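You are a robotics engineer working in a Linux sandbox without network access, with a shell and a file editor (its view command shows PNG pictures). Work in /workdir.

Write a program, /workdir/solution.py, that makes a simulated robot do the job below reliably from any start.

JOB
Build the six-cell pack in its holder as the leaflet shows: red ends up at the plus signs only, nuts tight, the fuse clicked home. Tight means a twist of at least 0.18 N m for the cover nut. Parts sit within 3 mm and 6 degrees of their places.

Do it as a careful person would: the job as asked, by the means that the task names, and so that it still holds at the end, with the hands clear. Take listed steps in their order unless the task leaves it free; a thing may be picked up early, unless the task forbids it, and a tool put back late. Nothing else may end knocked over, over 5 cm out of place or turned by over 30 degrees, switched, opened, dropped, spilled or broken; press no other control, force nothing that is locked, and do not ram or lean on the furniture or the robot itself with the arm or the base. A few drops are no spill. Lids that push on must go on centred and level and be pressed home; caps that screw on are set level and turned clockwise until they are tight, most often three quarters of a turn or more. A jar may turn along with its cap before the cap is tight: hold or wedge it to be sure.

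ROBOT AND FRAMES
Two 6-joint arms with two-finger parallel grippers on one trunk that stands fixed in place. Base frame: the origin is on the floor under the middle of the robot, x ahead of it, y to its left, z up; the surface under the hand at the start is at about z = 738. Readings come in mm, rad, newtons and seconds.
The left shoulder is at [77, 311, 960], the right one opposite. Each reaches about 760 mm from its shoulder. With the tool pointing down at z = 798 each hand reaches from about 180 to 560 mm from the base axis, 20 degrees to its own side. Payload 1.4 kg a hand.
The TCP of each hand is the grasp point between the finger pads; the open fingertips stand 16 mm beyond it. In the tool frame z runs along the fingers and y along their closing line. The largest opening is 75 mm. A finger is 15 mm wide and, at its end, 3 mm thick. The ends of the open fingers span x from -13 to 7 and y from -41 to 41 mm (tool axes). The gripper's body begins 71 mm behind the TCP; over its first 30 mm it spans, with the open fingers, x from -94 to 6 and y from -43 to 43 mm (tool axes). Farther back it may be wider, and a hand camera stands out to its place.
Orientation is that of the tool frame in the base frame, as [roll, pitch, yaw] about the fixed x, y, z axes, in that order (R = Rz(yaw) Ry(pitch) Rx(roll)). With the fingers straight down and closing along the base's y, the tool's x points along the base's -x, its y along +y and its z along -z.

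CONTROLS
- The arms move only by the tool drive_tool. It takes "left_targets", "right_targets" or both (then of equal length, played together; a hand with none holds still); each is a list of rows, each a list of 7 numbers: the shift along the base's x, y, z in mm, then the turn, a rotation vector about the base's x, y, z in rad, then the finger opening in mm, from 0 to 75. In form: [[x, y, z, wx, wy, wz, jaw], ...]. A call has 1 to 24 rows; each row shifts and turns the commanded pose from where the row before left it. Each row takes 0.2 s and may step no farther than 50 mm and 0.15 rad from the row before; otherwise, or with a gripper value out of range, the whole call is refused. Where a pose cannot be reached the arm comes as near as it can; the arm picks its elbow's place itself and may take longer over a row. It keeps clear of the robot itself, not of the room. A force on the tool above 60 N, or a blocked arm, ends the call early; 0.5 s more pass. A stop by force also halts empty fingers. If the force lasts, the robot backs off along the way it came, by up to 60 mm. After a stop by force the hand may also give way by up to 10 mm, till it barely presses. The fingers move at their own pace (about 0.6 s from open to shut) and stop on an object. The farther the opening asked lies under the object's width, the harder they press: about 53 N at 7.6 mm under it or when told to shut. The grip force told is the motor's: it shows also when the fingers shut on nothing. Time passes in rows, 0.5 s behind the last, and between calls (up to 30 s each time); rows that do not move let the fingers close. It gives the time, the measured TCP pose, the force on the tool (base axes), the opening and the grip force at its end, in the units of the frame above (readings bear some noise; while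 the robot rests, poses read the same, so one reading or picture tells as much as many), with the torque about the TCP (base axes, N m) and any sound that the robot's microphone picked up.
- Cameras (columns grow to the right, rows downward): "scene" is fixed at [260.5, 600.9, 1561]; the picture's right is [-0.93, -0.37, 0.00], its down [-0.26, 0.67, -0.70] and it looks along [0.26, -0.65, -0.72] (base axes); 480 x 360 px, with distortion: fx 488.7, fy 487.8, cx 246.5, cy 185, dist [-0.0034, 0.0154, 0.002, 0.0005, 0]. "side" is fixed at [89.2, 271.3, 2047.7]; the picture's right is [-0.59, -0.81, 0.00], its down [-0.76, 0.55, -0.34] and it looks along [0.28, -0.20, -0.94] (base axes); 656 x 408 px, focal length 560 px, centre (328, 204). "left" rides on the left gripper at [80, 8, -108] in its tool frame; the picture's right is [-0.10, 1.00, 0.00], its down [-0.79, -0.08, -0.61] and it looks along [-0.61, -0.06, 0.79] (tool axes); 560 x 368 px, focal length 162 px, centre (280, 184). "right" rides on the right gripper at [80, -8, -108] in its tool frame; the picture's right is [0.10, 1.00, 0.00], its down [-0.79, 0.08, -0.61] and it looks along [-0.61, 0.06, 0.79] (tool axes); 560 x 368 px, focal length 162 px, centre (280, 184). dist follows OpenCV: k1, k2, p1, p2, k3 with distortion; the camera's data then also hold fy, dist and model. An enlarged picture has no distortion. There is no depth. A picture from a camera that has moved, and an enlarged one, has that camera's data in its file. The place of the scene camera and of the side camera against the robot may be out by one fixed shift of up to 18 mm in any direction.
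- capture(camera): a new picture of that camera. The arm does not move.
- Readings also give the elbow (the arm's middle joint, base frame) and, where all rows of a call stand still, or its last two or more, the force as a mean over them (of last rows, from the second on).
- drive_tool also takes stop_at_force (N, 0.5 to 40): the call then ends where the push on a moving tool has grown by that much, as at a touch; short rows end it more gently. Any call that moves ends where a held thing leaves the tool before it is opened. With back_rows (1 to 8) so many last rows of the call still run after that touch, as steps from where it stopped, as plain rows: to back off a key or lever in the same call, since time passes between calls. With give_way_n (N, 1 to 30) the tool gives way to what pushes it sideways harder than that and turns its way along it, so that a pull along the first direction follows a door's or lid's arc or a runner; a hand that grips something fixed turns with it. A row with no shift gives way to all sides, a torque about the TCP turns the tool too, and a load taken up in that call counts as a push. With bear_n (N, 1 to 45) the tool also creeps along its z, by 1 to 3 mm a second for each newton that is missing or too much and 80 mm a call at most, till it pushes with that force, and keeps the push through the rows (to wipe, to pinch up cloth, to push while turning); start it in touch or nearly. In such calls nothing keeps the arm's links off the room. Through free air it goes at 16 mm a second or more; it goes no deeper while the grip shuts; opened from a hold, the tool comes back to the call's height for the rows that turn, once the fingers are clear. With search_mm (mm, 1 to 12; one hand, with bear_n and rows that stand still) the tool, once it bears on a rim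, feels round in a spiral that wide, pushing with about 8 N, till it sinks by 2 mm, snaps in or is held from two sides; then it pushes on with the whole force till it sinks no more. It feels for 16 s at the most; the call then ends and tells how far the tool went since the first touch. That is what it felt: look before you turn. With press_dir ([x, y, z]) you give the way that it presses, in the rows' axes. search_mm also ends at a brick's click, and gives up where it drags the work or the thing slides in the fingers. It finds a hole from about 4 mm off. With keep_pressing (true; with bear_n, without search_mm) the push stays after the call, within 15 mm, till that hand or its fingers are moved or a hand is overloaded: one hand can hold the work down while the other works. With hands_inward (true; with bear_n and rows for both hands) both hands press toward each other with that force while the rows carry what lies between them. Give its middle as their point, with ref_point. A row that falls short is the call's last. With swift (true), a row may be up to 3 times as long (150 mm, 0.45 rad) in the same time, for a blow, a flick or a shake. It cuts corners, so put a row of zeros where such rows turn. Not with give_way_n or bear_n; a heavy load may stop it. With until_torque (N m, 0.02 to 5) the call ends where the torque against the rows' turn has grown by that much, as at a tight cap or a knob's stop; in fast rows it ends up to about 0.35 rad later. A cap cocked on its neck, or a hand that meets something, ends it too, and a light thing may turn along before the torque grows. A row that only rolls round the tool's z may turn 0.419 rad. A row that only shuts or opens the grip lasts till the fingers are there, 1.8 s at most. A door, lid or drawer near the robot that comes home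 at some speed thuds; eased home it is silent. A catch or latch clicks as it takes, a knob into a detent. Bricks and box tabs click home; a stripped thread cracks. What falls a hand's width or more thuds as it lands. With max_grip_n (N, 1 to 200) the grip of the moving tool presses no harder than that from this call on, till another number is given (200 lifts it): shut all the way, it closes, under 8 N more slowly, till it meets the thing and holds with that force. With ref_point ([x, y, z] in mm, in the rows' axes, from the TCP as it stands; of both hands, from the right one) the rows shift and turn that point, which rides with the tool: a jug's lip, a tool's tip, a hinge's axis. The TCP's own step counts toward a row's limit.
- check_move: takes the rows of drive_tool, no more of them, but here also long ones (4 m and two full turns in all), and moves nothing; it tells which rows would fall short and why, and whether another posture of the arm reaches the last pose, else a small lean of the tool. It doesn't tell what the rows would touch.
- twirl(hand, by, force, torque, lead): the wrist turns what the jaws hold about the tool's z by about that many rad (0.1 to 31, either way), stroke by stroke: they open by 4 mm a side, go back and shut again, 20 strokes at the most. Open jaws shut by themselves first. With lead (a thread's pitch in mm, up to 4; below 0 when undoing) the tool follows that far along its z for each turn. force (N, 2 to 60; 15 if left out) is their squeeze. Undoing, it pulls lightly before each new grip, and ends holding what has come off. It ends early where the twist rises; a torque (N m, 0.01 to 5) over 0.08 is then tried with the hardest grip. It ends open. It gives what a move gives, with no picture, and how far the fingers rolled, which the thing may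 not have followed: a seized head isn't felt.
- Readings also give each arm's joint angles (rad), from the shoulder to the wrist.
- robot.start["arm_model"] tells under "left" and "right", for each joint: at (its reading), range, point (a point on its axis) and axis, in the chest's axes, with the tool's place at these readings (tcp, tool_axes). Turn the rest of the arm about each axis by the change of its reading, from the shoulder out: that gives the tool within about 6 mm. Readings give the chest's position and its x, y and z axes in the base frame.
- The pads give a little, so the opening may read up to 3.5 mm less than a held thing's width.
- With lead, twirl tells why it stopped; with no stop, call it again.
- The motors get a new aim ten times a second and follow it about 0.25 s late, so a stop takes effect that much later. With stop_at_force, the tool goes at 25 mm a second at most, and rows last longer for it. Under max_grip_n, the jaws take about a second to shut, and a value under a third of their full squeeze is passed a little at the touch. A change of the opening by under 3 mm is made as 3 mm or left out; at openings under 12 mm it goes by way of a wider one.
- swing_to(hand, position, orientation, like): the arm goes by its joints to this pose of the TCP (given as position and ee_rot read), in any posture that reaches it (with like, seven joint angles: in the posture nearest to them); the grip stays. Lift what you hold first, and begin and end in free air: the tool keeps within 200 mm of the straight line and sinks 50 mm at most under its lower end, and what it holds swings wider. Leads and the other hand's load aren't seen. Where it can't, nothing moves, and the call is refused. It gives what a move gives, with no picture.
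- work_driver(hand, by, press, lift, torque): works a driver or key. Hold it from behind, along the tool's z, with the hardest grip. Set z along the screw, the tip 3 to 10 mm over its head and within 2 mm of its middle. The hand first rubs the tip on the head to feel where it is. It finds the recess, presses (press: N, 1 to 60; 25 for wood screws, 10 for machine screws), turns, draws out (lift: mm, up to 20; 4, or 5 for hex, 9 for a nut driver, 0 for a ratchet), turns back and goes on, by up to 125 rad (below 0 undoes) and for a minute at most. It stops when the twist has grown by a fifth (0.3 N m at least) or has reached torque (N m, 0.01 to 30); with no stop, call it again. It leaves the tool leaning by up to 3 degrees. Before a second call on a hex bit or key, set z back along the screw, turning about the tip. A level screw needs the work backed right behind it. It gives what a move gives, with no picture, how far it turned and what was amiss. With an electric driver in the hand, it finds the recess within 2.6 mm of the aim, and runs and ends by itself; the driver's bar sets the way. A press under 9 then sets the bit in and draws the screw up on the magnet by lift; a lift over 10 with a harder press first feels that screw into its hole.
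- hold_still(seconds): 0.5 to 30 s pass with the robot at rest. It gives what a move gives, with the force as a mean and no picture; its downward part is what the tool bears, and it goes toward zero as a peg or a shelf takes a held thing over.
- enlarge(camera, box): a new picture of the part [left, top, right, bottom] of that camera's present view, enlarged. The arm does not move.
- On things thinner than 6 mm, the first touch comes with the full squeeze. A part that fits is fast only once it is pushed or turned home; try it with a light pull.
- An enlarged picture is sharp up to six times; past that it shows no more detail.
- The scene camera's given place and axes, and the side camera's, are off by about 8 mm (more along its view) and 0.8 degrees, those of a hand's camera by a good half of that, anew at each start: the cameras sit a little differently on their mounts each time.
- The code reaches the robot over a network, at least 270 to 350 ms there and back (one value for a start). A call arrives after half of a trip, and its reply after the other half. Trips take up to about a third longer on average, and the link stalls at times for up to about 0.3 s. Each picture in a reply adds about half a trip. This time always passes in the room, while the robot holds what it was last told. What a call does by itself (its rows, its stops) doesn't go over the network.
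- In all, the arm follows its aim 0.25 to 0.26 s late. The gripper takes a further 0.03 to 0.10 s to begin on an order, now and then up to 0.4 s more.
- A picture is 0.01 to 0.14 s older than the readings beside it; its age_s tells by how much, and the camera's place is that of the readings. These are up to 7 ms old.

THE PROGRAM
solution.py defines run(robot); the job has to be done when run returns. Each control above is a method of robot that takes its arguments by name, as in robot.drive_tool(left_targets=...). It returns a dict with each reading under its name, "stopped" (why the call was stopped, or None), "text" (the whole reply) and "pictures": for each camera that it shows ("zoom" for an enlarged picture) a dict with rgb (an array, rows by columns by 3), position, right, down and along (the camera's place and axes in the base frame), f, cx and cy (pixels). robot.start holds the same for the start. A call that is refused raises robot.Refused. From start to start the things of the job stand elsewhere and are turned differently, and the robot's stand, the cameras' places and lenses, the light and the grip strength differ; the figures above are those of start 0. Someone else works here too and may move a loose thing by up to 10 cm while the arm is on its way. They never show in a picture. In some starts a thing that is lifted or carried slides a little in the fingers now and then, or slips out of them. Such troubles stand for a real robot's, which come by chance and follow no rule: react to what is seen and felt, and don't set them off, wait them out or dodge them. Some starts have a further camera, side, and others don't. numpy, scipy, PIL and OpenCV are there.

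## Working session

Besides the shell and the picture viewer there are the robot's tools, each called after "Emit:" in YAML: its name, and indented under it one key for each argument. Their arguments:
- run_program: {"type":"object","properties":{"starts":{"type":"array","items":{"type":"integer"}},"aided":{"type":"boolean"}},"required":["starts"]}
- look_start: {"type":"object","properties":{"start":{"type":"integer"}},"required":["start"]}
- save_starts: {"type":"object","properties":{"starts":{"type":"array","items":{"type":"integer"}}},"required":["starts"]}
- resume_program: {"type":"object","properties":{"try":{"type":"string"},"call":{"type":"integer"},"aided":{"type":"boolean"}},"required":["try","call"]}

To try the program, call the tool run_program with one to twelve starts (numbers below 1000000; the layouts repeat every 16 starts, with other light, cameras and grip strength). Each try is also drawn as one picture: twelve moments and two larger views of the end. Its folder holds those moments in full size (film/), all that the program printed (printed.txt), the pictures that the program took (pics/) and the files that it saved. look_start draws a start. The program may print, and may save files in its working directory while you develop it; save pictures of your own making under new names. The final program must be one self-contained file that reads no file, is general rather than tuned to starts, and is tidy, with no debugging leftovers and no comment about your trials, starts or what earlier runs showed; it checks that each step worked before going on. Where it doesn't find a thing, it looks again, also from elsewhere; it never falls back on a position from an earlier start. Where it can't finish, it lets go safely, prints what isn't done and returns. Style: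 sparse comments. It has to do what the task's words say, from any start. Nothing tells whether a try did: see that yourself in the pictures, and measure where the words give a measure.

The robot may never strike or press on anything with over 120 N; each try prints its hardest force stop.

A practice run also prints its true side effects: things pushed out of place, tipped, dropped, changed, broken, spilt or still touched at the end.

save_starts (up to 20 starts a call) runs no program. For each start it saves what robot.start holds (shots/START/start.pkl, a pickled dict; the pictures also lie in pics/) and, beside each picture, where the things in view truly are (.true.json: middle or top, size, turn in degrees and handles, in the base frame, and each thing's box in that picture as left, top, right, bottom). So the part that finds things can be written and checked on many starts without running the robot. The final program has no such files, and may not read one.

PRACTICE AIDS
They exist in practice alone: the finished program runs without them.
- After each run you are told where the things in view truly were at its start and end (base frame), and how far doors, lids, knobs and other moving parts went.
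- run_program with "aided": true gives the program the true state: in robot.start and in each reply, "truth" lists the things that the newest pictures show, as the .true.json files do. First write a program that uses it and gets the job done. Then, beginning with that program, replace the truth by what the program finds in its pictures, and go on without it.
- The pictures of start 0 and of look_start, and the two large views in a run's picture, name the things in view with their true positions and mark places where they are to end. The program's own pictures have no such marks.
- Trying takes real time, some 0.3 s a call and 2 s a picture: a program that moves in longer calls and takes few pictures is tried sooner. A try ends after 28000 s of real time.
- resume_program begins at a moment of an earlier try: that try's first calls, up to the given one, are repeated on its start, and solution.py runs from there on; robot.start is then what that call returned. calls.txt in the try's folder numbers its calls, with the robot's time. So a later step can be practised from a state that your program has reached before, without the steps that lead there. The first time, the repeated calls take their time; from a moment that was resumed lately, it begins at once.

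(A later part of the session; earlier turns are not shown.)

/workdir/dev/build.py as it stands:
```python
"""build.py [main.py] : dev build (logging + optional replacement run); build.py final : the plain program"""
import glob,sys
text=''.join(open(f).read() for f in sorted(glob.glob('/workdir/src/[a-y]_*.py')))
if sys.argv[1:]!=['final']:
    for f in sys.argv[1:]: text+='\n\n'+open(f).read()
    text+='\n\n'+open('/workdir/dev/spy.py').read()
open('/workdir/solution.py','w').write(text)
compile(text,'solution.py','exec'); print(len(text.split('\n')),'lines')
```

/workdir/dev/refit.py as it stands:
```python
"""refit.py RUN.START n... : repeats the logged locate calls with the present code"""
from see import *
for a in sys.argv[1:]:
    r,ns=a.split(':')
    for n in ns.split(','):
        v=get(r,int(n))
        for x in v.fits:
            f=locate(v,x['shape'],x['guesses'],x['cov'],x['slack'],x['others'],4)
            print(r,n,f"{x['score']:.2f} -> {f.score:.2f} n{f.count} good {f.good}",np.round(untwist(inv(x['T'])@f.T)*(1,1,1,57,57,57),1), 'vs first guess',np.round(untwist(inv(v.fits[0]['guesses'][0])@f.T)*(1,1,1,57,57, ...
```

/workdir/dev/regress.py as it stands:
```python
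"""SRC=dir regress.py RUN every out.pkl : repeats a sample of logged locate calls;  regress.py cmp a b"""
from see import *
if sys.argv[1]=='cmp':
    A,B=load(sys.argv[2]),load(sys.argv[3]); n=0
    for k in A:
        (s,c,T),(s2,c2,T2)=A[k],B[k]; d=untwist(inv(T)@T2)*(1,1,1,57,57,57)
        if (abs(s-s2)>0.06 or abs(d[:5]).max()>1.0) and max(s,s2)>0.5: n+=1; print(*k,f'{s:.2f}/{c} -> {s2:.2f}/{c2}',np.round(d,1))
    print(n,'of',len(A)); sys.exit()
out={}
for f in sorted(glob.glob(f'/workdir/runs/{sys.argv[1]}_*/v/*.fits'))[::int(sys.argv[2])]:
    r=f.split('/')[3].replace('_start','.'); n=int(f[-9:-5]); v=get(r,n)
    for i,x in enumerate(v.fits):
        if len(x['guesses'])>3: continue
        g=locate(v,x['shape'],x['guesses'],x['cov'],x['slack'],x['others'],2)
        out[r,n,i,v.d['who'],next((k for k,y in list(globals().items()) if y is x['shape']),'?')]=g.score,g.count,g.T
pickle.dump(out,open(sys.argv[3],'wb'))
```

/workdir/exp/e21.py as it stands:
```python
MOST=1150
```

View /workdir/out/a.png

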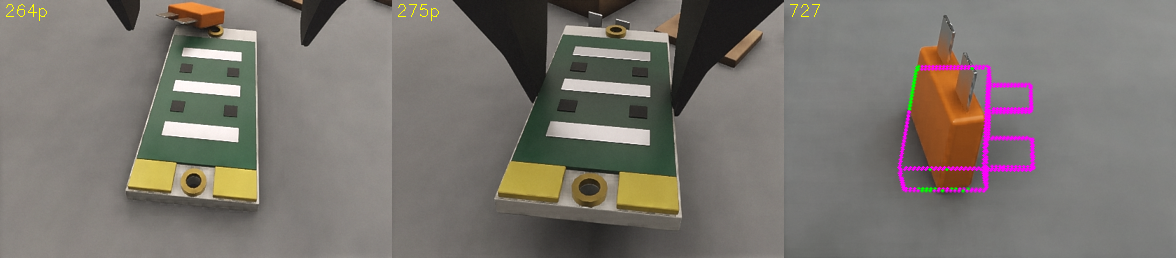

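```bash
cd /workdir; cat src/a_geom.py src/c_shapes.py src/e_plan.py
```

```text
"""Builds the six-cell pack: cells, contact board, cover, nuts, fuse."""
import collections
import contextlib
import functools
import itertools
import operator
import re

import cv2
import numpy as np
from scipy.optimize import least_squares
from scipy.spatial import ConvexHull
from scipy.spatial.transform import Rotation

# ---------------------------------------------------------------- geometry

EX, EY, EZ = np.eye(3)
inv, norm = np.linalg.inv, np.linalg.norm
rad = np.radians
FIRST = operator.itemgetter(0)


def unit(v):
    return v / np.maximum(norm(v, axis=-1, keepdims=True), 1e-9)


def rot(v):
    return Rotation.from_rotvec(v).as_matrix()


def rotvec(R):
    return Rotation.from_matrix(R[:3, :3]).as_rotvec()


def pose(p=(0, 0, 0), R=np.eye(3)):
    T = np.eye(4)
    T[:3, :3], T[:3, 3] = R, p
    return T


def flat(p, yaw=0.0):
    return pose(p, rot(EZ * yaw))


def apply(T, X):
    return np.asarray(X, float) @ T[:3, :3].T + T[:3, 3]


def twist(v):
    return pose(v[:3], rot(v[3:]))


def untwist(T):
    return np.r_[T[:3, 3], rotvec(T)]


def shifted(T, d):
    return pose(T[:3, 3] + d, T[:3, :3])


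def turned(T, v, about):
    return pose(about + rot(v) @ (T[:3, 3] - about), rot(v) @ T[:3, :3])


def between(a, b):
    """The shortest rotation vector that takes direction a to direction b."""
    c = np.cross(a, b)
    return unit(c) * np.arctan2(norm(c), a @ b)


def wrap(a, period=2 * np.pi):
    return (a + period / 2) % period - period / 2


def heading(v):
    return np.arctan2(v[1], v[0])


def tool(p, yaw, tilt):
    """Fingers closing level, leaning by tilt toward the heading yaw."""
    return pose(p, rot(EZ * yaw) @ rot(-EY * tilt) @ np.diag([-1.0, 1.0, -1.0]))


# -------------------------------------------------------------- kinematics

SIDE = {"left": 1.0, "right": -1.0}
Q_LOW = np.array([-2.58, -1.535, 0.55, -1.535, 0.035, -2.059])
Q_HIGH = np.array([3.01, 2.059, 3.054, 1.535, 3.106, 2.059])
FLANGE = pose((-44, 0, -166.3), np.diag([-1.0, 1.0, -1.0]))


def links(hand, q):
    s, a = SIDE[hand], q - np.pi / 2
    steps = [((60, 300 * s, 960), -s * q[0] * EZ), ((20, 0, 0), q[1] * EY), ((0, 0, 264), a[2] * EY),
             ((245, 0, 60), a[3] * EY), ((0, 0, -74), s * a[4] * EX), ((0, 0, 0), s * q[5] * EZ)]
    turns = rot([v for _, v in steps])
    frames = [pose(p, R) for (p, _), R in zip(steps, turns)] + [FLANGE]
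    return list(itertools.accumulate(frames, np.matmul))


def forward(hand, q):
    return links(hand, q)[-1]


def levers(hand, q):
    """Takes a force and torque at the tool (N, N m) to the torques in the joints."""
    frames, s = np.array(links(hand, q)), SIDE[hand]
    axes = np.einsum("nij,nj->ni", frames[:6, :3, :3], (-s * EZ, EY, EY, EY, s * EX, s * EZ))
    return np.c_[np.cross(axes, frames[6, :3, 3] - frames[:6, :3, 3]) / 1000, axes]


def joints(hand, T):
    s, fore = SIDE[hand], np.hypot(245, 60)
    wrist = T[:3, 3] - 166.3 * T[:3, 2] - 44 * T[:3, 0] - (60, 300 * s, 960)
    azimuth = heading(wrist)
    wrist, x, z = np.array([wrist, T[:3, 0], T[:3, 2]]) @ rot(EZ * azimuth)
    pitch, lean = np.arctan2(-z[0], -z[2]), np.arcsin(np.clip(z[1], -1, 1))
    out, up = wrist[0] + 74 * np.sin(pitch) - 20, wrist[2] + 74 * np.cos(pitch)
    span = np.hypot(out, up)
    if not 60 < span < 264 + fore:
        return None
    shoulder = np.arctan2(out, up) - np.arccos((264**2 + span**2 - fore**2) / (2 * 264 * span))
    elbow = np.pi - np.arccos((264**2 + fore**2 - span**2) / (2 * 264 * fore)) + np.arctan2(60, 245)
    x = x @ rot(EY * pitch) @ rot(EX * lean)
    return np.array([-s * azimuth, shoulder, elbow, pitch - shoulder - elbow + np.pi,
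                     np.pi / 2 + s * lean, s * heading(-x)])


def leeway(hand, T):
    """How far (rad) the tightest joint is from its end at this pose."""
    q = joints(hand, T)
    return -1.0 if q is None else min((q - Q_LOW).min(), (Q_HIGH - q).min())


# ---------------------------------------------------------------- the things
# Holder and case: origin on the plate under the case's middle, x toward the yellow plug, signs at -y.

PLATE, DECK, PITCH, POST, POST_TOP = 8.6, 30.3, 24.5, 46.0, 95.2
CELL_R, CELL_H, CELL_SEAT = 10.5, 70.0, 4.0
BOARD_W, BOARD_H, COVER_H, SOCKET_H, NUT_H = 49.0, 6.0, 54.3, 12.0, 11.8
BOTH = (-1, 1)

HOLDER = [box((0, 0, -PLATE / 2), (159.2, 109.7, PLATE), "wood", 2.5)]
HOLDER += [drum(71 * s, 46.3 * t, 3.5, 0, 1.5, "metal", rims=(1,), sides=False) for s in BOTH for t in BOTH]
HOLDER += [box((0, 33.6 * s, 4.6), (121, 4, 9.2), "white", 2.5) for s in BOTH]
HOLDER += [box((58.5 * s, 0, 4.6), (4, 63.2, 9.2), "white", 2.5) for s in BOTH]

CASE = [box((0, 0, DECK / 2), (109.3, 59.7, DECK), "case", 2), box((59.2, 0, 22), (9, 15.6, 8.2), "yellow")]
CASE += [drum(POST * s, 0, 2.35, DECK, POST_TOP - 1, "metal", 1, rims=()) for s in BOTH]
CASE += [drum(POST * s, 0, 1.45, POST_TOP - 1, POST_TOP, "metal", rims=(1,), sides=False) for s in BOTH]
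CASE += [spot(i * PITCH, s * PITCH / 2, 11.77, DECK, "hole", 2) for i in (-1, 0, 1) for s in BOTH]
CASE += [box((i * PITCH, -29.85, 20.1), (16.1, 0.1, 14.2), "red" if i else "white") for i in (-1, 0, 1)]
CASE += [box((s * PITCH, -29.85, 20.1), size, "white") for s in BOTH for size in ((10.5, 0.2, 2.7), (2.7, 0.2, 10.5))]
CASE += [box((0, -29.85, 20.1), (10.4, 0.2, 2.5), "hole")]

PLUS_CELL = [drum(0, 0, CELL_R, 0, 58.2, "teal"), drum(0, 0, CELL_R, 58.2, 68.3, "red", rims=()),
             drum(0, 0, 9.75, 68.3, 69.8, "red", 1, rims=(1,), sides=False), spot(0, 0, 8.05, 69.8, "white", 1),
             drum(0, 0, 4.0, 69.8, 70.4, "metal", 1, rims=(1,), sides=False)]
MINUS_CELL = [drum(0, 0, CELL_R, 0.5, 11.8, "red"), drum(0, 0, CELL_R, 11.8, 69, "teal", rims=()),
              drum(0, 0, 9.75, 69, 70, "teal", 1, rims=(1,), sides=False), spot(0, 0, 8.03, 70, "metal", 0.7)]

BOARD = [box((0, 0, BOARD_H / 2), (102, BOARD_W, BOARD_H), "white"), box((0, 0, 6.75), (77.9, 46.8, 1.5), "green")]
BOARD += [box((i * PITCH, 0, 7.75), (6.9, 31.9, 0.5), "metal") for i in (-1, 0, 1)]
BOARD += [box((12.3 * s, 12 * t, 8.2), (6, 6, 0.1), "case") for s in BOTH for t in BOTH]
BOARD += [drum(POST * s, 0, 4.7, BOARD_H, 8.1, "brass", 1, sides=False) for s in BOTH]
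BOARD += [spot(POST * s, 0, 2.8, 8.1, "metal", 1) for s in BOTH]
BOARD += [box((45, 15.45 * s, 7), (11, 15.9, 2), "yellow") for s in BOTH]

COVER = [box((0, 0, 25.9), (110.2, 58, 51.8), "glass", 2), box((0, 0, 53.05), (110.2, 58, 2.5), "lid"),
         box((0, 0, COVER_H + SOCKET_H / 2), (32.7, 10.5, SOCKET_H), "lid", 1)]
COVER += [spot(POST * s, 0, 3.05, COVER_H, "metal", 0.8) for s in BOTH]

NUT = [drum(0, 0, 8.3, 0, 1, "red", 0.8, rims=(0,), sides=False), drum(0, 0, 8.83, 1, 10.4, "red", 0.8, rims=()),
       drum(0, 0, 7.85, 10.4, NUT_H, "red", 0.8, rims=(1,), sides=False), spot(0, 0, 2.75, NUT_H, "hole", 0.7)]

FUSE = [box((0, 0, 10.1), (29, 9, 20.2), "orange", 1)] + [box((7.9 * s, 0, -5.75), (7.6, 1, 11.5), "metal", 1) for s in BOTH]

CELL_BLOCK = [box((0, 0, 13), (223.5, 51.8, 26), "block", 3)] + [spot(36 * i - 90, 0, 12, 26, "brass", 2) for i in range(6)]
FUSE_BLOCK = [box((0, 0, 3.4), (56, 45.7, 6.8), "block"), box((0, 0, 12.6), (36.7, 14.3, 11.7), "block")]


@functools.cache
def fingers(opening):
    """Both fingers in the tool frame."""
    shape = []
    for s in BOTH:
        def at(x, out, z):
            return x, s * (opening / 2 + 0.0236 * (16 - z) + out), z

        tip, heel, bend, back = at(5.5, 0, 16), at(-5.5, 0, 16), at(-21, 0, 0), at(-52.5, 0, -45)
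        outer, knee, root = at(5.5, 3, 16), at(6, 6.8, -10.8), at(7, 24.7, -62)
        shape.append(Solid([tip, heel, bend, back, outer, knee, at(-5.5, 3, 16), at(-21, 4.2, 0), at(-52.5, 5.7, -45),
                            at(6.7, 0, -45), at(6.7, 6.8, -45)], "finger",
                           [(tip, heel), (heel, bend), (bend, back), (outer, knee), (tip, outer)], 0.6))
        shape.append(Solid([knee, root, at(6, 0, -10.8), at(7, 0, -62), at(-60, 0, -62), at(-60, 24.7, -62)], "finger",
                           [(knee, root)]))
    return shape


# ------------------------------------------------------ clearance and grasps

class Hull:
    """Convex pieces that stand for a body when clearances are reckoned."""

    def __init__(self, solids, step=4.0):
        most = max(len(s.offsets) for s in solids)
        self.normals = np.array([np.resize(s.normals, (most, 3)) for s in solids])
        self.offsets = np.array([np.resize(s.offsets, most) for s in solids])
        self.middles, self.radii = np.array([s.middle for s in solids]), np.array([s.radius for s in solids])
        points = []
        for s in solids:
            faces = abs(s.corners @ s.normals.T - s.offsets) < 1e-3
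            for i, j in itertools.combinations(range(len(s.corners)), 2):
                if (faces[i] & faces[j]).sum() > 1:
                    points.append(np.linspace(s.corners[i], s.corners[j], int(norm(s.corners[i] - s.corners[j]) / step) + 2))
        self.points = np.unique(np.vstack(points).round(1), axis=0)
        self.middle = self.points.mean(0)
        self.radius = norm(self.points - self.middle, axis=1).max()

    def distance(self, points, within):
        points = points[norm(points - self.middle, axis=1) < self.radius + within]
        if not len(points):
            return within
        near = (norm(points.mean(0) - self.middles, axis=1) < self.radii + within + norm(np.ptp(points, axis=0)))
        planes = points @ self.normals[near].reshape(-1, 3).T - self.offsets[near].ravel()
        return planes.reshape(len(points), near.sum(), self.offsets.shape[1]).max(2).min(initial=within)

    def gap(self, T, other, at=np.eye(4), within=25.0):
        M = inv(at) @ T
        if norm(apply(M, self.middle) - other.middle) > self.radius + other.radius + within:
            return within
        return min(other.distance(apply(M, self.points), within), self.distance(apply(inv(M), other.points), within))


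def slab(low, high):
    return Solid(list(itertools.product(*zip(low, high))), "table")


def prism(x, y, r, z0, z1):
    a = (np.arange(8) + 0.5) * np.pi / 4
    return Solid([(x + 1.04 * r * np.cos(t), y + 1.04 * r * np.sin(t), z) for t in a for z in (z0, z1)], "table")


@functools.cache
def finger_hull(opening):
    return Hull(fingers(opening), 3)


def wrist_hull():
    stalk = Solid([(x, y, z + h) for x, z in ((-20, -160), (80, -108)) for y in (-12, 12) for h in (-10, 10)], "table")
    return Hull([slab((-96, -64, -101), (8, 64, -58)), prism(-44, 0, 40, -170, -101), prism(-44, 0, 62, -270, -150),
                 slab((63, -24, -125), (97, 24, -91)), stalk], 8)


WRIST = wrist_hull()
TILTS = rad(np.arange(-35, 71, 5))
PINCH = np.array([-1.5, 0, 8.5])
TIP_CORNERS = np.array([(x, y, 16) for x in (-5.5, 5.5) for y in (-1, 1)])
HAND = np.vstack([WRIST.points, finger_hull(60).points])


def resting(height, roll=0, pitch=0):
    return pose(EZ * height, rot(EY * rad(pitch)) @ rot(EX * rad(roll)))


class Kind:
    """cues: the colour it is noticed by, and those to try if it has fallen. faces: how it may rest, the likeliest first.

    turns: the yaws that leave it looking the same. grips: (closing axis, middle, width) in its own frame. weight: in newtons.
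    """

    def __init__(self, name, shape, solids, cues=("warm",), faces=(np.eye(4),), turns=1, grips=(), weight=0.0):
        self.name, self.shape, self.hull, self.cues, self.faces = name, shape, Hull(solids), cues, faces
        self.turns = [flat((0, 0, 0), k * 2 * np.pi / turns) for k in range(turns)]
        self.round, self.small, self.grips, self.weight = turns > 2, self.hull.radius < 25, grips, weight


PLUS, MINUS = (Kind(name, shape, [prism(0, 0, CELL_R, 0, CELL_H)], ("cool", "cool"), [resting(0), resting(CELL_R, 90)], 24,
                    [(EX, (0, 0, CELL_H - 5.5), 2 * CELL_R)], 0.65)
               for name, shape in (("red-up cell", PLUS_CELL), ("red-down cell", MINUS_CELL)))
COVER_NUT = Kind("nut", NUT, [prism(0, 0, 9, 0, NUT_H)], ("red", "red"), [resting(0), resting(8.6, 90)], 24, [(EX, (0, 0, 8), 18)])
CONTACT_BOARD = Kind("contact board", BOARD, [slab((-51, -24.5, 0), (51, 24.5, 8))], ("cool", "cool", "light"),
                     [resting(0), *(resting(49, 0, 72 * s) for s in BOTH), resting(8.2, 180)], 1,
                     [(EY, (x, 0, 5), BOARD_W) for x in (0, -34, 34)], 0.2)
PACK_COVER = Kind("cover", COVER, [slab((-55, -29, 0), (55, 29, COVER_H)), slab((-16.4, -5, 0), (16.4, 5, COVER_H + SOCKET_H))],
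                  ("dark", "blue"), [resting(0), resting(29, 90), resting(55, 0, 90), resting(61.5, 153)], 2,
                  [(EY, (0, 0, COVER_H - 12), 58), *((EY, (32 * s, 0, 27), 58) for s in BOTH),
                   (EX, (0, 0, COVER_H + 10), 32.7), (EY, (0, 0, COVER_H + 10), 10.5)], 0.3)
PLUG_FUSE = Kind("fuse", FUSE, [slab((-14.5, -4.5, 0), (14.5, 4.5, 20.2)), slab((-11.7, -0.5, -11.5), (11.7, 0.5, 0))],
                 ("red", "red"), [resting(4.5, 90), resting(18.5), resting(14, 120), resting(11.2, 90, 30),
                                  resting(14.5, 0, 90), resting(20.2, 180)], 2,
                 [(EX, (0, 0, 15), 29), (EX, (0, 0, 6), 29), *((EZ, (7 * s, 0, 4.35), 31.7) for s in BOTH)])
PACK_HOLDER = Kind("holder", HOLDER, [slab((-80, -55, -PLATE), (80, 55, 1)), slab((-60.5, -35.6, 0), (60.5, 35.6, 9.2))])
CELL_CASE = Kind("case", CASE, [slab((-55, -30, 0), (64, 30, DECK)), *(prism(POST * s, 0, 2.4, DECK, POST_TOP) for s in BOTH)])
PACK = Kind("holder with its case", HOLDER + CASE, [slab((-80, -55, -PLATE), (80, 55, 1))], faces=[resting(PLATE)])
CELL_RACK = Kind("cell block", CELL_BLOCK, [slab((-112, -26, 0), (112, 26, 26))], turns=2)
FUSE_RACK = Kind("fuse block", FUSE_BLOCK, [slab((-28, -23, 0), (28, 23, 7)), slab((-18.4, -7.2, 7), (18.4, 7.2, 18.5))],
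                 faces=[resting(0), resting(18.5, 180)], turns=2)


class Thing:
    """fallen: it may lie on other things, or lean on them."""

    def __init__(self, kind, T, fallen=False):
        self.kind, self.T, self.fallen = kind, T, fallen

    @property
    def corners(self):
        return apply(self.T, corners_of(self.kind.shape))

    @property
    def middle(self):
        return apply(self.T, self.kind.hull.middle)

    @property
    def upright(self):
        return self.T[2, 2] > 0.8

    @property
    def alike(self):
        """The poses that it may just as well be said to have."""
        return [self.T @ S for S in self.kind.turns] if self.kind.round and self.upright else [self.T]


def clearance(T, opening, things, table):
    """The room (mm) round the fingers, and round the rest of the hand, at this pose."""
    tips, (x, _, z) = finger_hull(round(opening)), apply(T, WRIST.points).T
    stand = np.maximum(x - 154, np.minimum(x - 106, z - 916))
    return (min((tips.gap(T, t.kind.hull, t.T) for t in things), default=25.0),
            min([z.min() - table, stand.min(), *(WRIST.gap(T, t.kind.hull, t.T) for t in things)]))


def comfort(hand, T, opening, things, table):
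    """How well a pose suits an arm: 1 is easy, under 0 won't do."""
    free = leeway(hand, T)
    if free < 0.06 or (free := min(free, leeway(hand, shifted(T, 50 * EZ)) + 0.03)) < 0.06:
        return -1.0
    q = joints(hand, T)
    tips, rest = clearance(T, opening, things, table)
    marks = np.array([(free - 0.06) / 0.3, (q[2] - 0.6) / 0.6, (tips - 0.5) / 7, (rest - 4) / 16, (0.15 - T[2, 2]) / 0.65])
    if marks.min() < 0:
        return -1.0
    return 0.3 + min(1.0, marks.min()) + 0.05 * np.minimum(marks, 1).sum() - 0.08 * (abs(q[4] - np.pi / 2) + abs(T[2, 0] + 0.4))


def grasps(thing):
    """(width, tool pose in the thing's frame) for each way to pinch it with the fingertips clear of the table."""
    kind, up = thing.kind, thing.T[2, :3]
    level = max((face[:3, :3] * (s, s, 1) for face in kind.faces for s in BOTH), key=lambda R: R[2] @ up)
    floor = (kind.hull.points @ up).min() + 1
    for (axis, middle, width), sign, tilt in itertools.product(kind.grips, BOTH[len(thing.alike) > 1:], TILTS):
        if abs(level[2] @ axis) < 0.5:
            across = sign * axis
            down = unit(across * (level[2] @ across) - level[2])
            G = pose(middle, np.c_[np.cross(across, down), across, down] @ rot(-EY * tilt)) @ pose(-PINCH)
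            G = shifted(G, up * max(0.0, floor - (apply(G, TIP_CORNERS * (1, width / 2 + 6, 1)) @ up).min()))
            if min(finger_hull(round(width + 4)).gap(G, kind.hull) + 0.5, WRIST.gap(G, kind.hull) - 3) > 0:
                yield width, G


def swivelled(T, angle):
    """A tool pose turned about the vertical through its pinch."""
    return turned(T, EZ * angle, apply(T, PINCH)) if angle else T


def breadth(width, swivel):
    return width / np.cos(swivel) + 22 * np.tan(abs(swivel))


def beads(hand, T):
    """An arm as a string of balls, the fingertips first: middles and radii."""
    frames = links(hand, joints(hand, T))
    elbow, wrist = frames[2][:3, 3], frames[3][:3, 3]
    middles = np.vstack([apply(T, [(-5, 0, -15), (80, 0, -108), (-35, 0, -80), (-44, 0, -170)]),
                         np.linspace(wrist, elbow, 5)])
    return middles, np.array([45, 30, 75, 60, 55, 50, 50, 50, 60])


def apart(a, b):
    return (norm(a[0][:, None] - b[0], axis=2) - a[1][:, None] - b[1]).min()


def vantage(watcher, worker, T, target, whole):
    """A pose from which one hand's camera sees what the other hand does at T, and the whole work; or None."""
    middles, radii = busy = beads(worker.hand, T)
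    own_ray, best = unit(target - apply(T, worker.eye[:3, 3])), (-np.inf, None)
    for far, rise, bearing in itertools.product((230, 280, 340), rad((25, 38)), rad(np.arange(-120, 121, 10))):
        ray = rot(EZ * bearing) @ rot(EY * rise) @ EX
        along = np.clip((target - middles[1:]) @ ray, 0, far)
        open_view = (norm(target - np.outer(along, ray) - middles[1:], axis=1) - radii[1:]).min()
        across = abs(np.sin(bearing - heading(own_ray)))
        worth = 2 * min(across, 1.5 - across) - far / 300 + min(open_view, 30) / 30
        for aside, tilt in itertools.product(rad((0, -20, 20, -35, 35)), rad((35, 45, 25, 55, 15))):
            if worth < best[0]:
                break
            P = tool((0, 0, 0), bearing + aside, tilt)
            P = shifted(P, target - far * ray - apply(P, watcher.eye[:3, 3]))
            view = View(watcher.lens, P @ watcher.eye)
            cut = 1 - view.inside(view.project(whole)).mean()
            _, down, ahead = ray @ view.T[:3, :3]
            if (worth - cut > best[0] and -0.7 * ahead < down < -0.2 * ahead and P[2, 3] > target[2] + 45
                    and leeway(watcher.hand, P) > 0.15 and joints(watcher.hand, P)[2] > 0.7
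                    and apart(beads(watcher.hand, P), busy) > 45):
                best = worth - cut, P
    return best[1]
```

```bash
cd /workdir && cat src/f_scene.py
```

```text
# ------------------------------------------------------------ finding things

AREA = np.array([(190, -520), (735, 520)])
STOCK = {CELL_RACK: 1, CONTACT_BOARD: 1, PLUS: 3, MINUS: 3, PACK_COVER: 1, FUSE_RACK: 1, PLUG_FUSE: 1, COVER_NUT: 2}
CUES = {"warm": (4.5, 0, -4.5), "red": (2.2, -1.5, -0.7), "cool": (-5, 5, 0), "blue": (-11, 0, 11),
        "dark": (-1.6, -1.6, -1.6), "light": (1.1, 1.1, 1.1)}
ARM_DOUBT = spread(7, 0.7)
OTHER_WAY_UP = {PLUS: MINUS, MINUS: PLUS}


def on_table(T, shift, height, lean, turn, fallen):
    """Covariance of the pose of a thing that rests on something."""
    return spread((shift, shift, height + 6 * fallen), (lean + 8 * fallen, lean + 8 * fallen, turn), T, flat(T[:3, 3]))


def clash(thing, other):
    """Whether two things would take up the same room. The blocks have holes for things to stand in."""
    if {thing.kind, other.kind} & {CELL_RACK, FUSE_RACK}:
        return other.kind.hull.distance(apply(inv(other.T), [thing.middle]), 1) < 0
    return thing.kind.hull.gap(thing.T, other.kind.hull, other.T) < -8 or norm(thing.middle - other.middle) < 10


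class Scene:
    """What lies where. The pack's parts are in built, the holder and the case first; all else is loose."""

    def __init__(self):
        self.built, self.loose, self.table = [], [], 738.0

    def rest(self, *things):
        return [t for t in self.built + self.loose if t not in things]

    def scenery(self, view, middle, *things, skew=np.eye(4)):
        """The other bodies that may hide a place, or lie behind it."""
        near = [t for t in self.rest(*things) if norm(t.middle - middle) < 120 + t.kind.hull.radius]
        return [(fingers(view.arm.width), view.tool, 1.5), *((t.kind.shape, skew @ t.T, 0.0) for t in near)]

    def patches(self, view, cue, fallen):
        """(pixel, radius in mm, height of what it lies on) for each patch of this colour that no known thing explains."""
        mask = (view.shades @ np.float32(CUES[cue]) > 1).astype(np.uint8)
        for shape, T in [(fingers(view.arm.width), view.tool), *((t.kind.shape, t.T) for t in self.rest())]:
            for solid in shape:
                corners = apply(T, solid.corners)
                unlike = fallen and (tone(solid.paint) - tone(PAINT["table"])) @ CUES[cue] < 0.8
                if apply(inv(view.T), corners)[:, 2].min() > 10 and not unlike:
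                    outline = cv2.convexHull(np.int32(view.project(corners).round()))
                    cv2.polylines(cv2.fillConvexPoly(mask, outline, 0), [outline], True, 0, 7)
        _, _, stats, middles = cv2.connectedComponentsWithStats(cv2.morphologyEx(mask, cv2.MORPH_OPEN, np.ones((3, 3))))
        found, eye = [], view.T[:3, 3]
        for uv, area in zip(middles[1:], stats[1:, 4]):
            place, ray = view.on_level(uv, self.table + 15), view.rays([uv])
            if (place[:2] > AREA[0] - 40).all() and (place[:2] < AREA[1] + 40).all():
                behind = [eye[2] + ray[0, 2] * cast(t.kind.shape, t.T, eye, ray)[0][0] for t in self.rest() if fallen]
                radius = np.sqrt(area / np.pi) * apply(inv(view.T), place)[2] / view.f[0]
                found += [(uv, radius, ground) for ground in {self.table, max([self.table, *behind])}]
        return sorted(found, key=lambda patch: -patch[1])

    def tell_apart(self, views, thing):
        """Turns a thing end for end where the colours say so. True if it did."""
        if thing.kind in OTHER_WAY_UP:
            twin = Thing(OTHER_WAY_UP[thing.kind], thing.T)
        elif len(thing.kind.turns) == 1:
            twin = Thing(thing.kind, thing.T @ flat((0, 0, 0), np.pi))
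        else:
            return False
        own, other = (sum(agreement(view, t.kind.shape, t.T, self.scenery(view, t.middle, thing)) for view in views)
                      for t in (thing, twin))
        if other > own:
            thing.kind, thing.T = twin.kind, twin.T
        return other > own

    def proof(self, views, thing):
        """How well the views bear a thing out, 0 to 1. Its pose is taken from the one that shows it best."""
        kind, seen = thing.kind, []
        for view in views:
            others = self.scenery(view, thing.middle, thing)
            fit = locate(view, kind.shape, [thing.T], on_table(thing.T, 6, 2, 0.5, 1, thing.fallen), 10, others, 2)
            seen.append((fit.count * (0.3 + 0.7 * agreement(view, kind.shape, fit.T, others)), fit))
        count, best = max(seen, key=FIRST)
        thing.T = best.T
        if count < 20 or any(clash(thing, t) for t in self.rest(thing)) or (thing.middle[:2] != np.clip(thing.middle[:2], *AREA)).any():
            return 0.0
        return sum(map(FIRST, seen)) / sum(fit.expected for _, fit in seen)

    def trials(self, views, view, kind, fallen, uv, radius, ground):
        """(how sure, thing) for each face on which a thing that shows as this patch may rest."""
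        size = kind.hull.radius
        leans = rad([(0, 0, 0), (22, 0, 0), (-22, 0, 0), (0, 22, 0), (0, -22, 0)])[:5 if fallen and not kind.small else 1]
        for face in kind.faces[:None if fallen else 2] if 0.12 * size < radius < 1.4 * size else ():
            middle = apply(face, kind.hull.middle)
            at = view.on_level(uv, ground + middle[2])
            period = 360 / len(kind.turns) if abs(face[2, 2]) > 0.9 else 360
            guesses = [flat(at, yaw) @ pose(R=rot(lean)) @ pose(-middle) @ face
                       for yaw in rad(np.arange(0, period, 10 if size > 50 else 15)) for lean in leans]
            height, lean = {PACK: (20, 4), PLUG_FUSE: (4, 15)}.get(kind, (2, 0.5))
            cov, others = on_table(face, size, height, lean, 8 if period > 15 else 0.1, fallen), self.scenery(view, at)
            fit = locate(view, kind.shape, guesses, cov, 3 + 0.6 * size, others, 2 + len(guesses) // 8)
            if fit.score > 0.35:
                thing = Thing(kind, refine([view], kind.shape, fit.T, cov, others, (5, 2.5)).T, fallen)
                self.tell_apart(views, thing)
                sure, sunk = self.proof(views, thing), max(0, self.table - 4 - thing.corners[:, 2].min())
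                yield sure - (face is not kind.faces[0]) * 1.8 / size - 0.02 * sunk * fallen, thing

    def search(self, views, kind, level, fallen=False):
        """Gives the things of this kind that the views show and that are not yet known."""
        for cue, view in itertools.product(kind.cues[1:] if fallen else kind.cues[:1], views):
            tried = []
            while fresh := [p for p in self.patches(view, cue, fallen) if all(norm(p[0] - uv) > 2 for uv in tried)]:
                for uv, group in itertools.groupby(fresh, lambda patch: tuple(patch[0])):
                    tried.append(uv)
                    sure, thing = max((trial for patch in group for trial in self.trials(views, view, kind, fallen, *patch)),
                                      key=FIRST, default=(0, None))
                    if sure > level:
                        yield thing
                        break

    def lacking(self, kind):
        kinds = {kind, OTHER_WAY_UP.get(kind, kind)}
        return max(0, sum(map(STOCK.get, kinds)) - sum(t.kind in kinds for t in self.rest()))

    def search_rack(self, views, rack):
        for T in sorted((rack.T @ pose((36 * i - 90, 0, 6)) for i in range(6)), key=lambda T: T[0, 3]):
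            if self.lacking(PLUS) and all(norm(t.T[:3, 3] - T[:3, 3]) > 15 for t in self.rest(rack)):
                cells = [Thing(kind, T) for kind in (PLUS, MINUS)]
                sure, cell = max(((self.proof(views, cell), cell) for cell in cells), key=FIRST)
                if sure > 0.5 and norm(cell.T[:3, 3] - T[:3, 3]) < 12:
                    self.loose.append(cell)

    def take_stock(self, views, level, fallen=False):
        for kind in STOCK:
            for thing in itertools.islice(self.search(views, kind, level, fallen), self.lacking(kind)):
                self.loose.append(thing)
            for rack in [t for t in self.loose if t.kind is kind is CELL_RACK]:
                self.search_rack(views, rack)
        for cell in self.loose:
            if cell.kind in OTHER_WAY_UP and not cell.upright and sum(t.kind is cell.kind for t in self.rest()) > 3:
                cell.kind, cell.T = OTHER_WAY_UP[cell.kind], cell.T @ pose(EZ * CELL_H, rot(EY * np.pi))

    def anchor(self, view, skew, cov, afresh, extra=(), doubted=None):
        """Where the view shows the pack, as a shift from where it is known to be, and the covariance at the case.

        The case has play in the holder, and the cover on the case, so their places are brought up to date.
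        """
        def find(thing, play, slack):
            unsure = carried(cov, thing.T, case.T) + play
            others = [*self.scenery(view, thing.middle, thing, skew=skew), *extra]
            return locate(view, thing.kind.shape, [skew @ thing.T], unsure, slack, others, 1 + slack // 5), unsure

        holder, case = self.built[:2]
        bodies = [holder, case, *(t for t in self.built if t.kind is PACK_COVER and t is not doubted)]
        if afresh:
            fit, thing = max(((find(t, 0, 18)[0], t) for t in bodies), key=lambda found: found[0].count * found[0].score)
            skew = fit.T @ inv(thing.T)
        for thing in bodies:
            play = spread((0.6, 0.6, 0.05), (0.05, 0.05, 0.5)) * {holder: 0, case: 1}.get(thing, 0.3)
            fit, unsure = find(thing, play, 3)
            if fit.good:
                moved = thing.T @ twist(play @ np.linalg.solve(unsure, untwist(inv(skew @ thing.T) @ fit.T)))
                move = flat((*moved[:2, 3], thing.T[2, 3]), heading(moved[:3, 0])) @ inv(thing.T)
                for above in self.built[1:] if thing is case else [thing]:
                    above.T = move @ above.T
                skew, cov = fit.T @ inv(thing.T), carried(fit.cov(unsure), case.T, thing.T)
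        return skew, cov
```

```bash
cd /workdir && python dev/build.py exp/e21.py && du -sh runs && df -h /workdir | tail -1
```

```text
1836 lines
12G	runs
/dev/vda        252G   14G   68G  17% /
```

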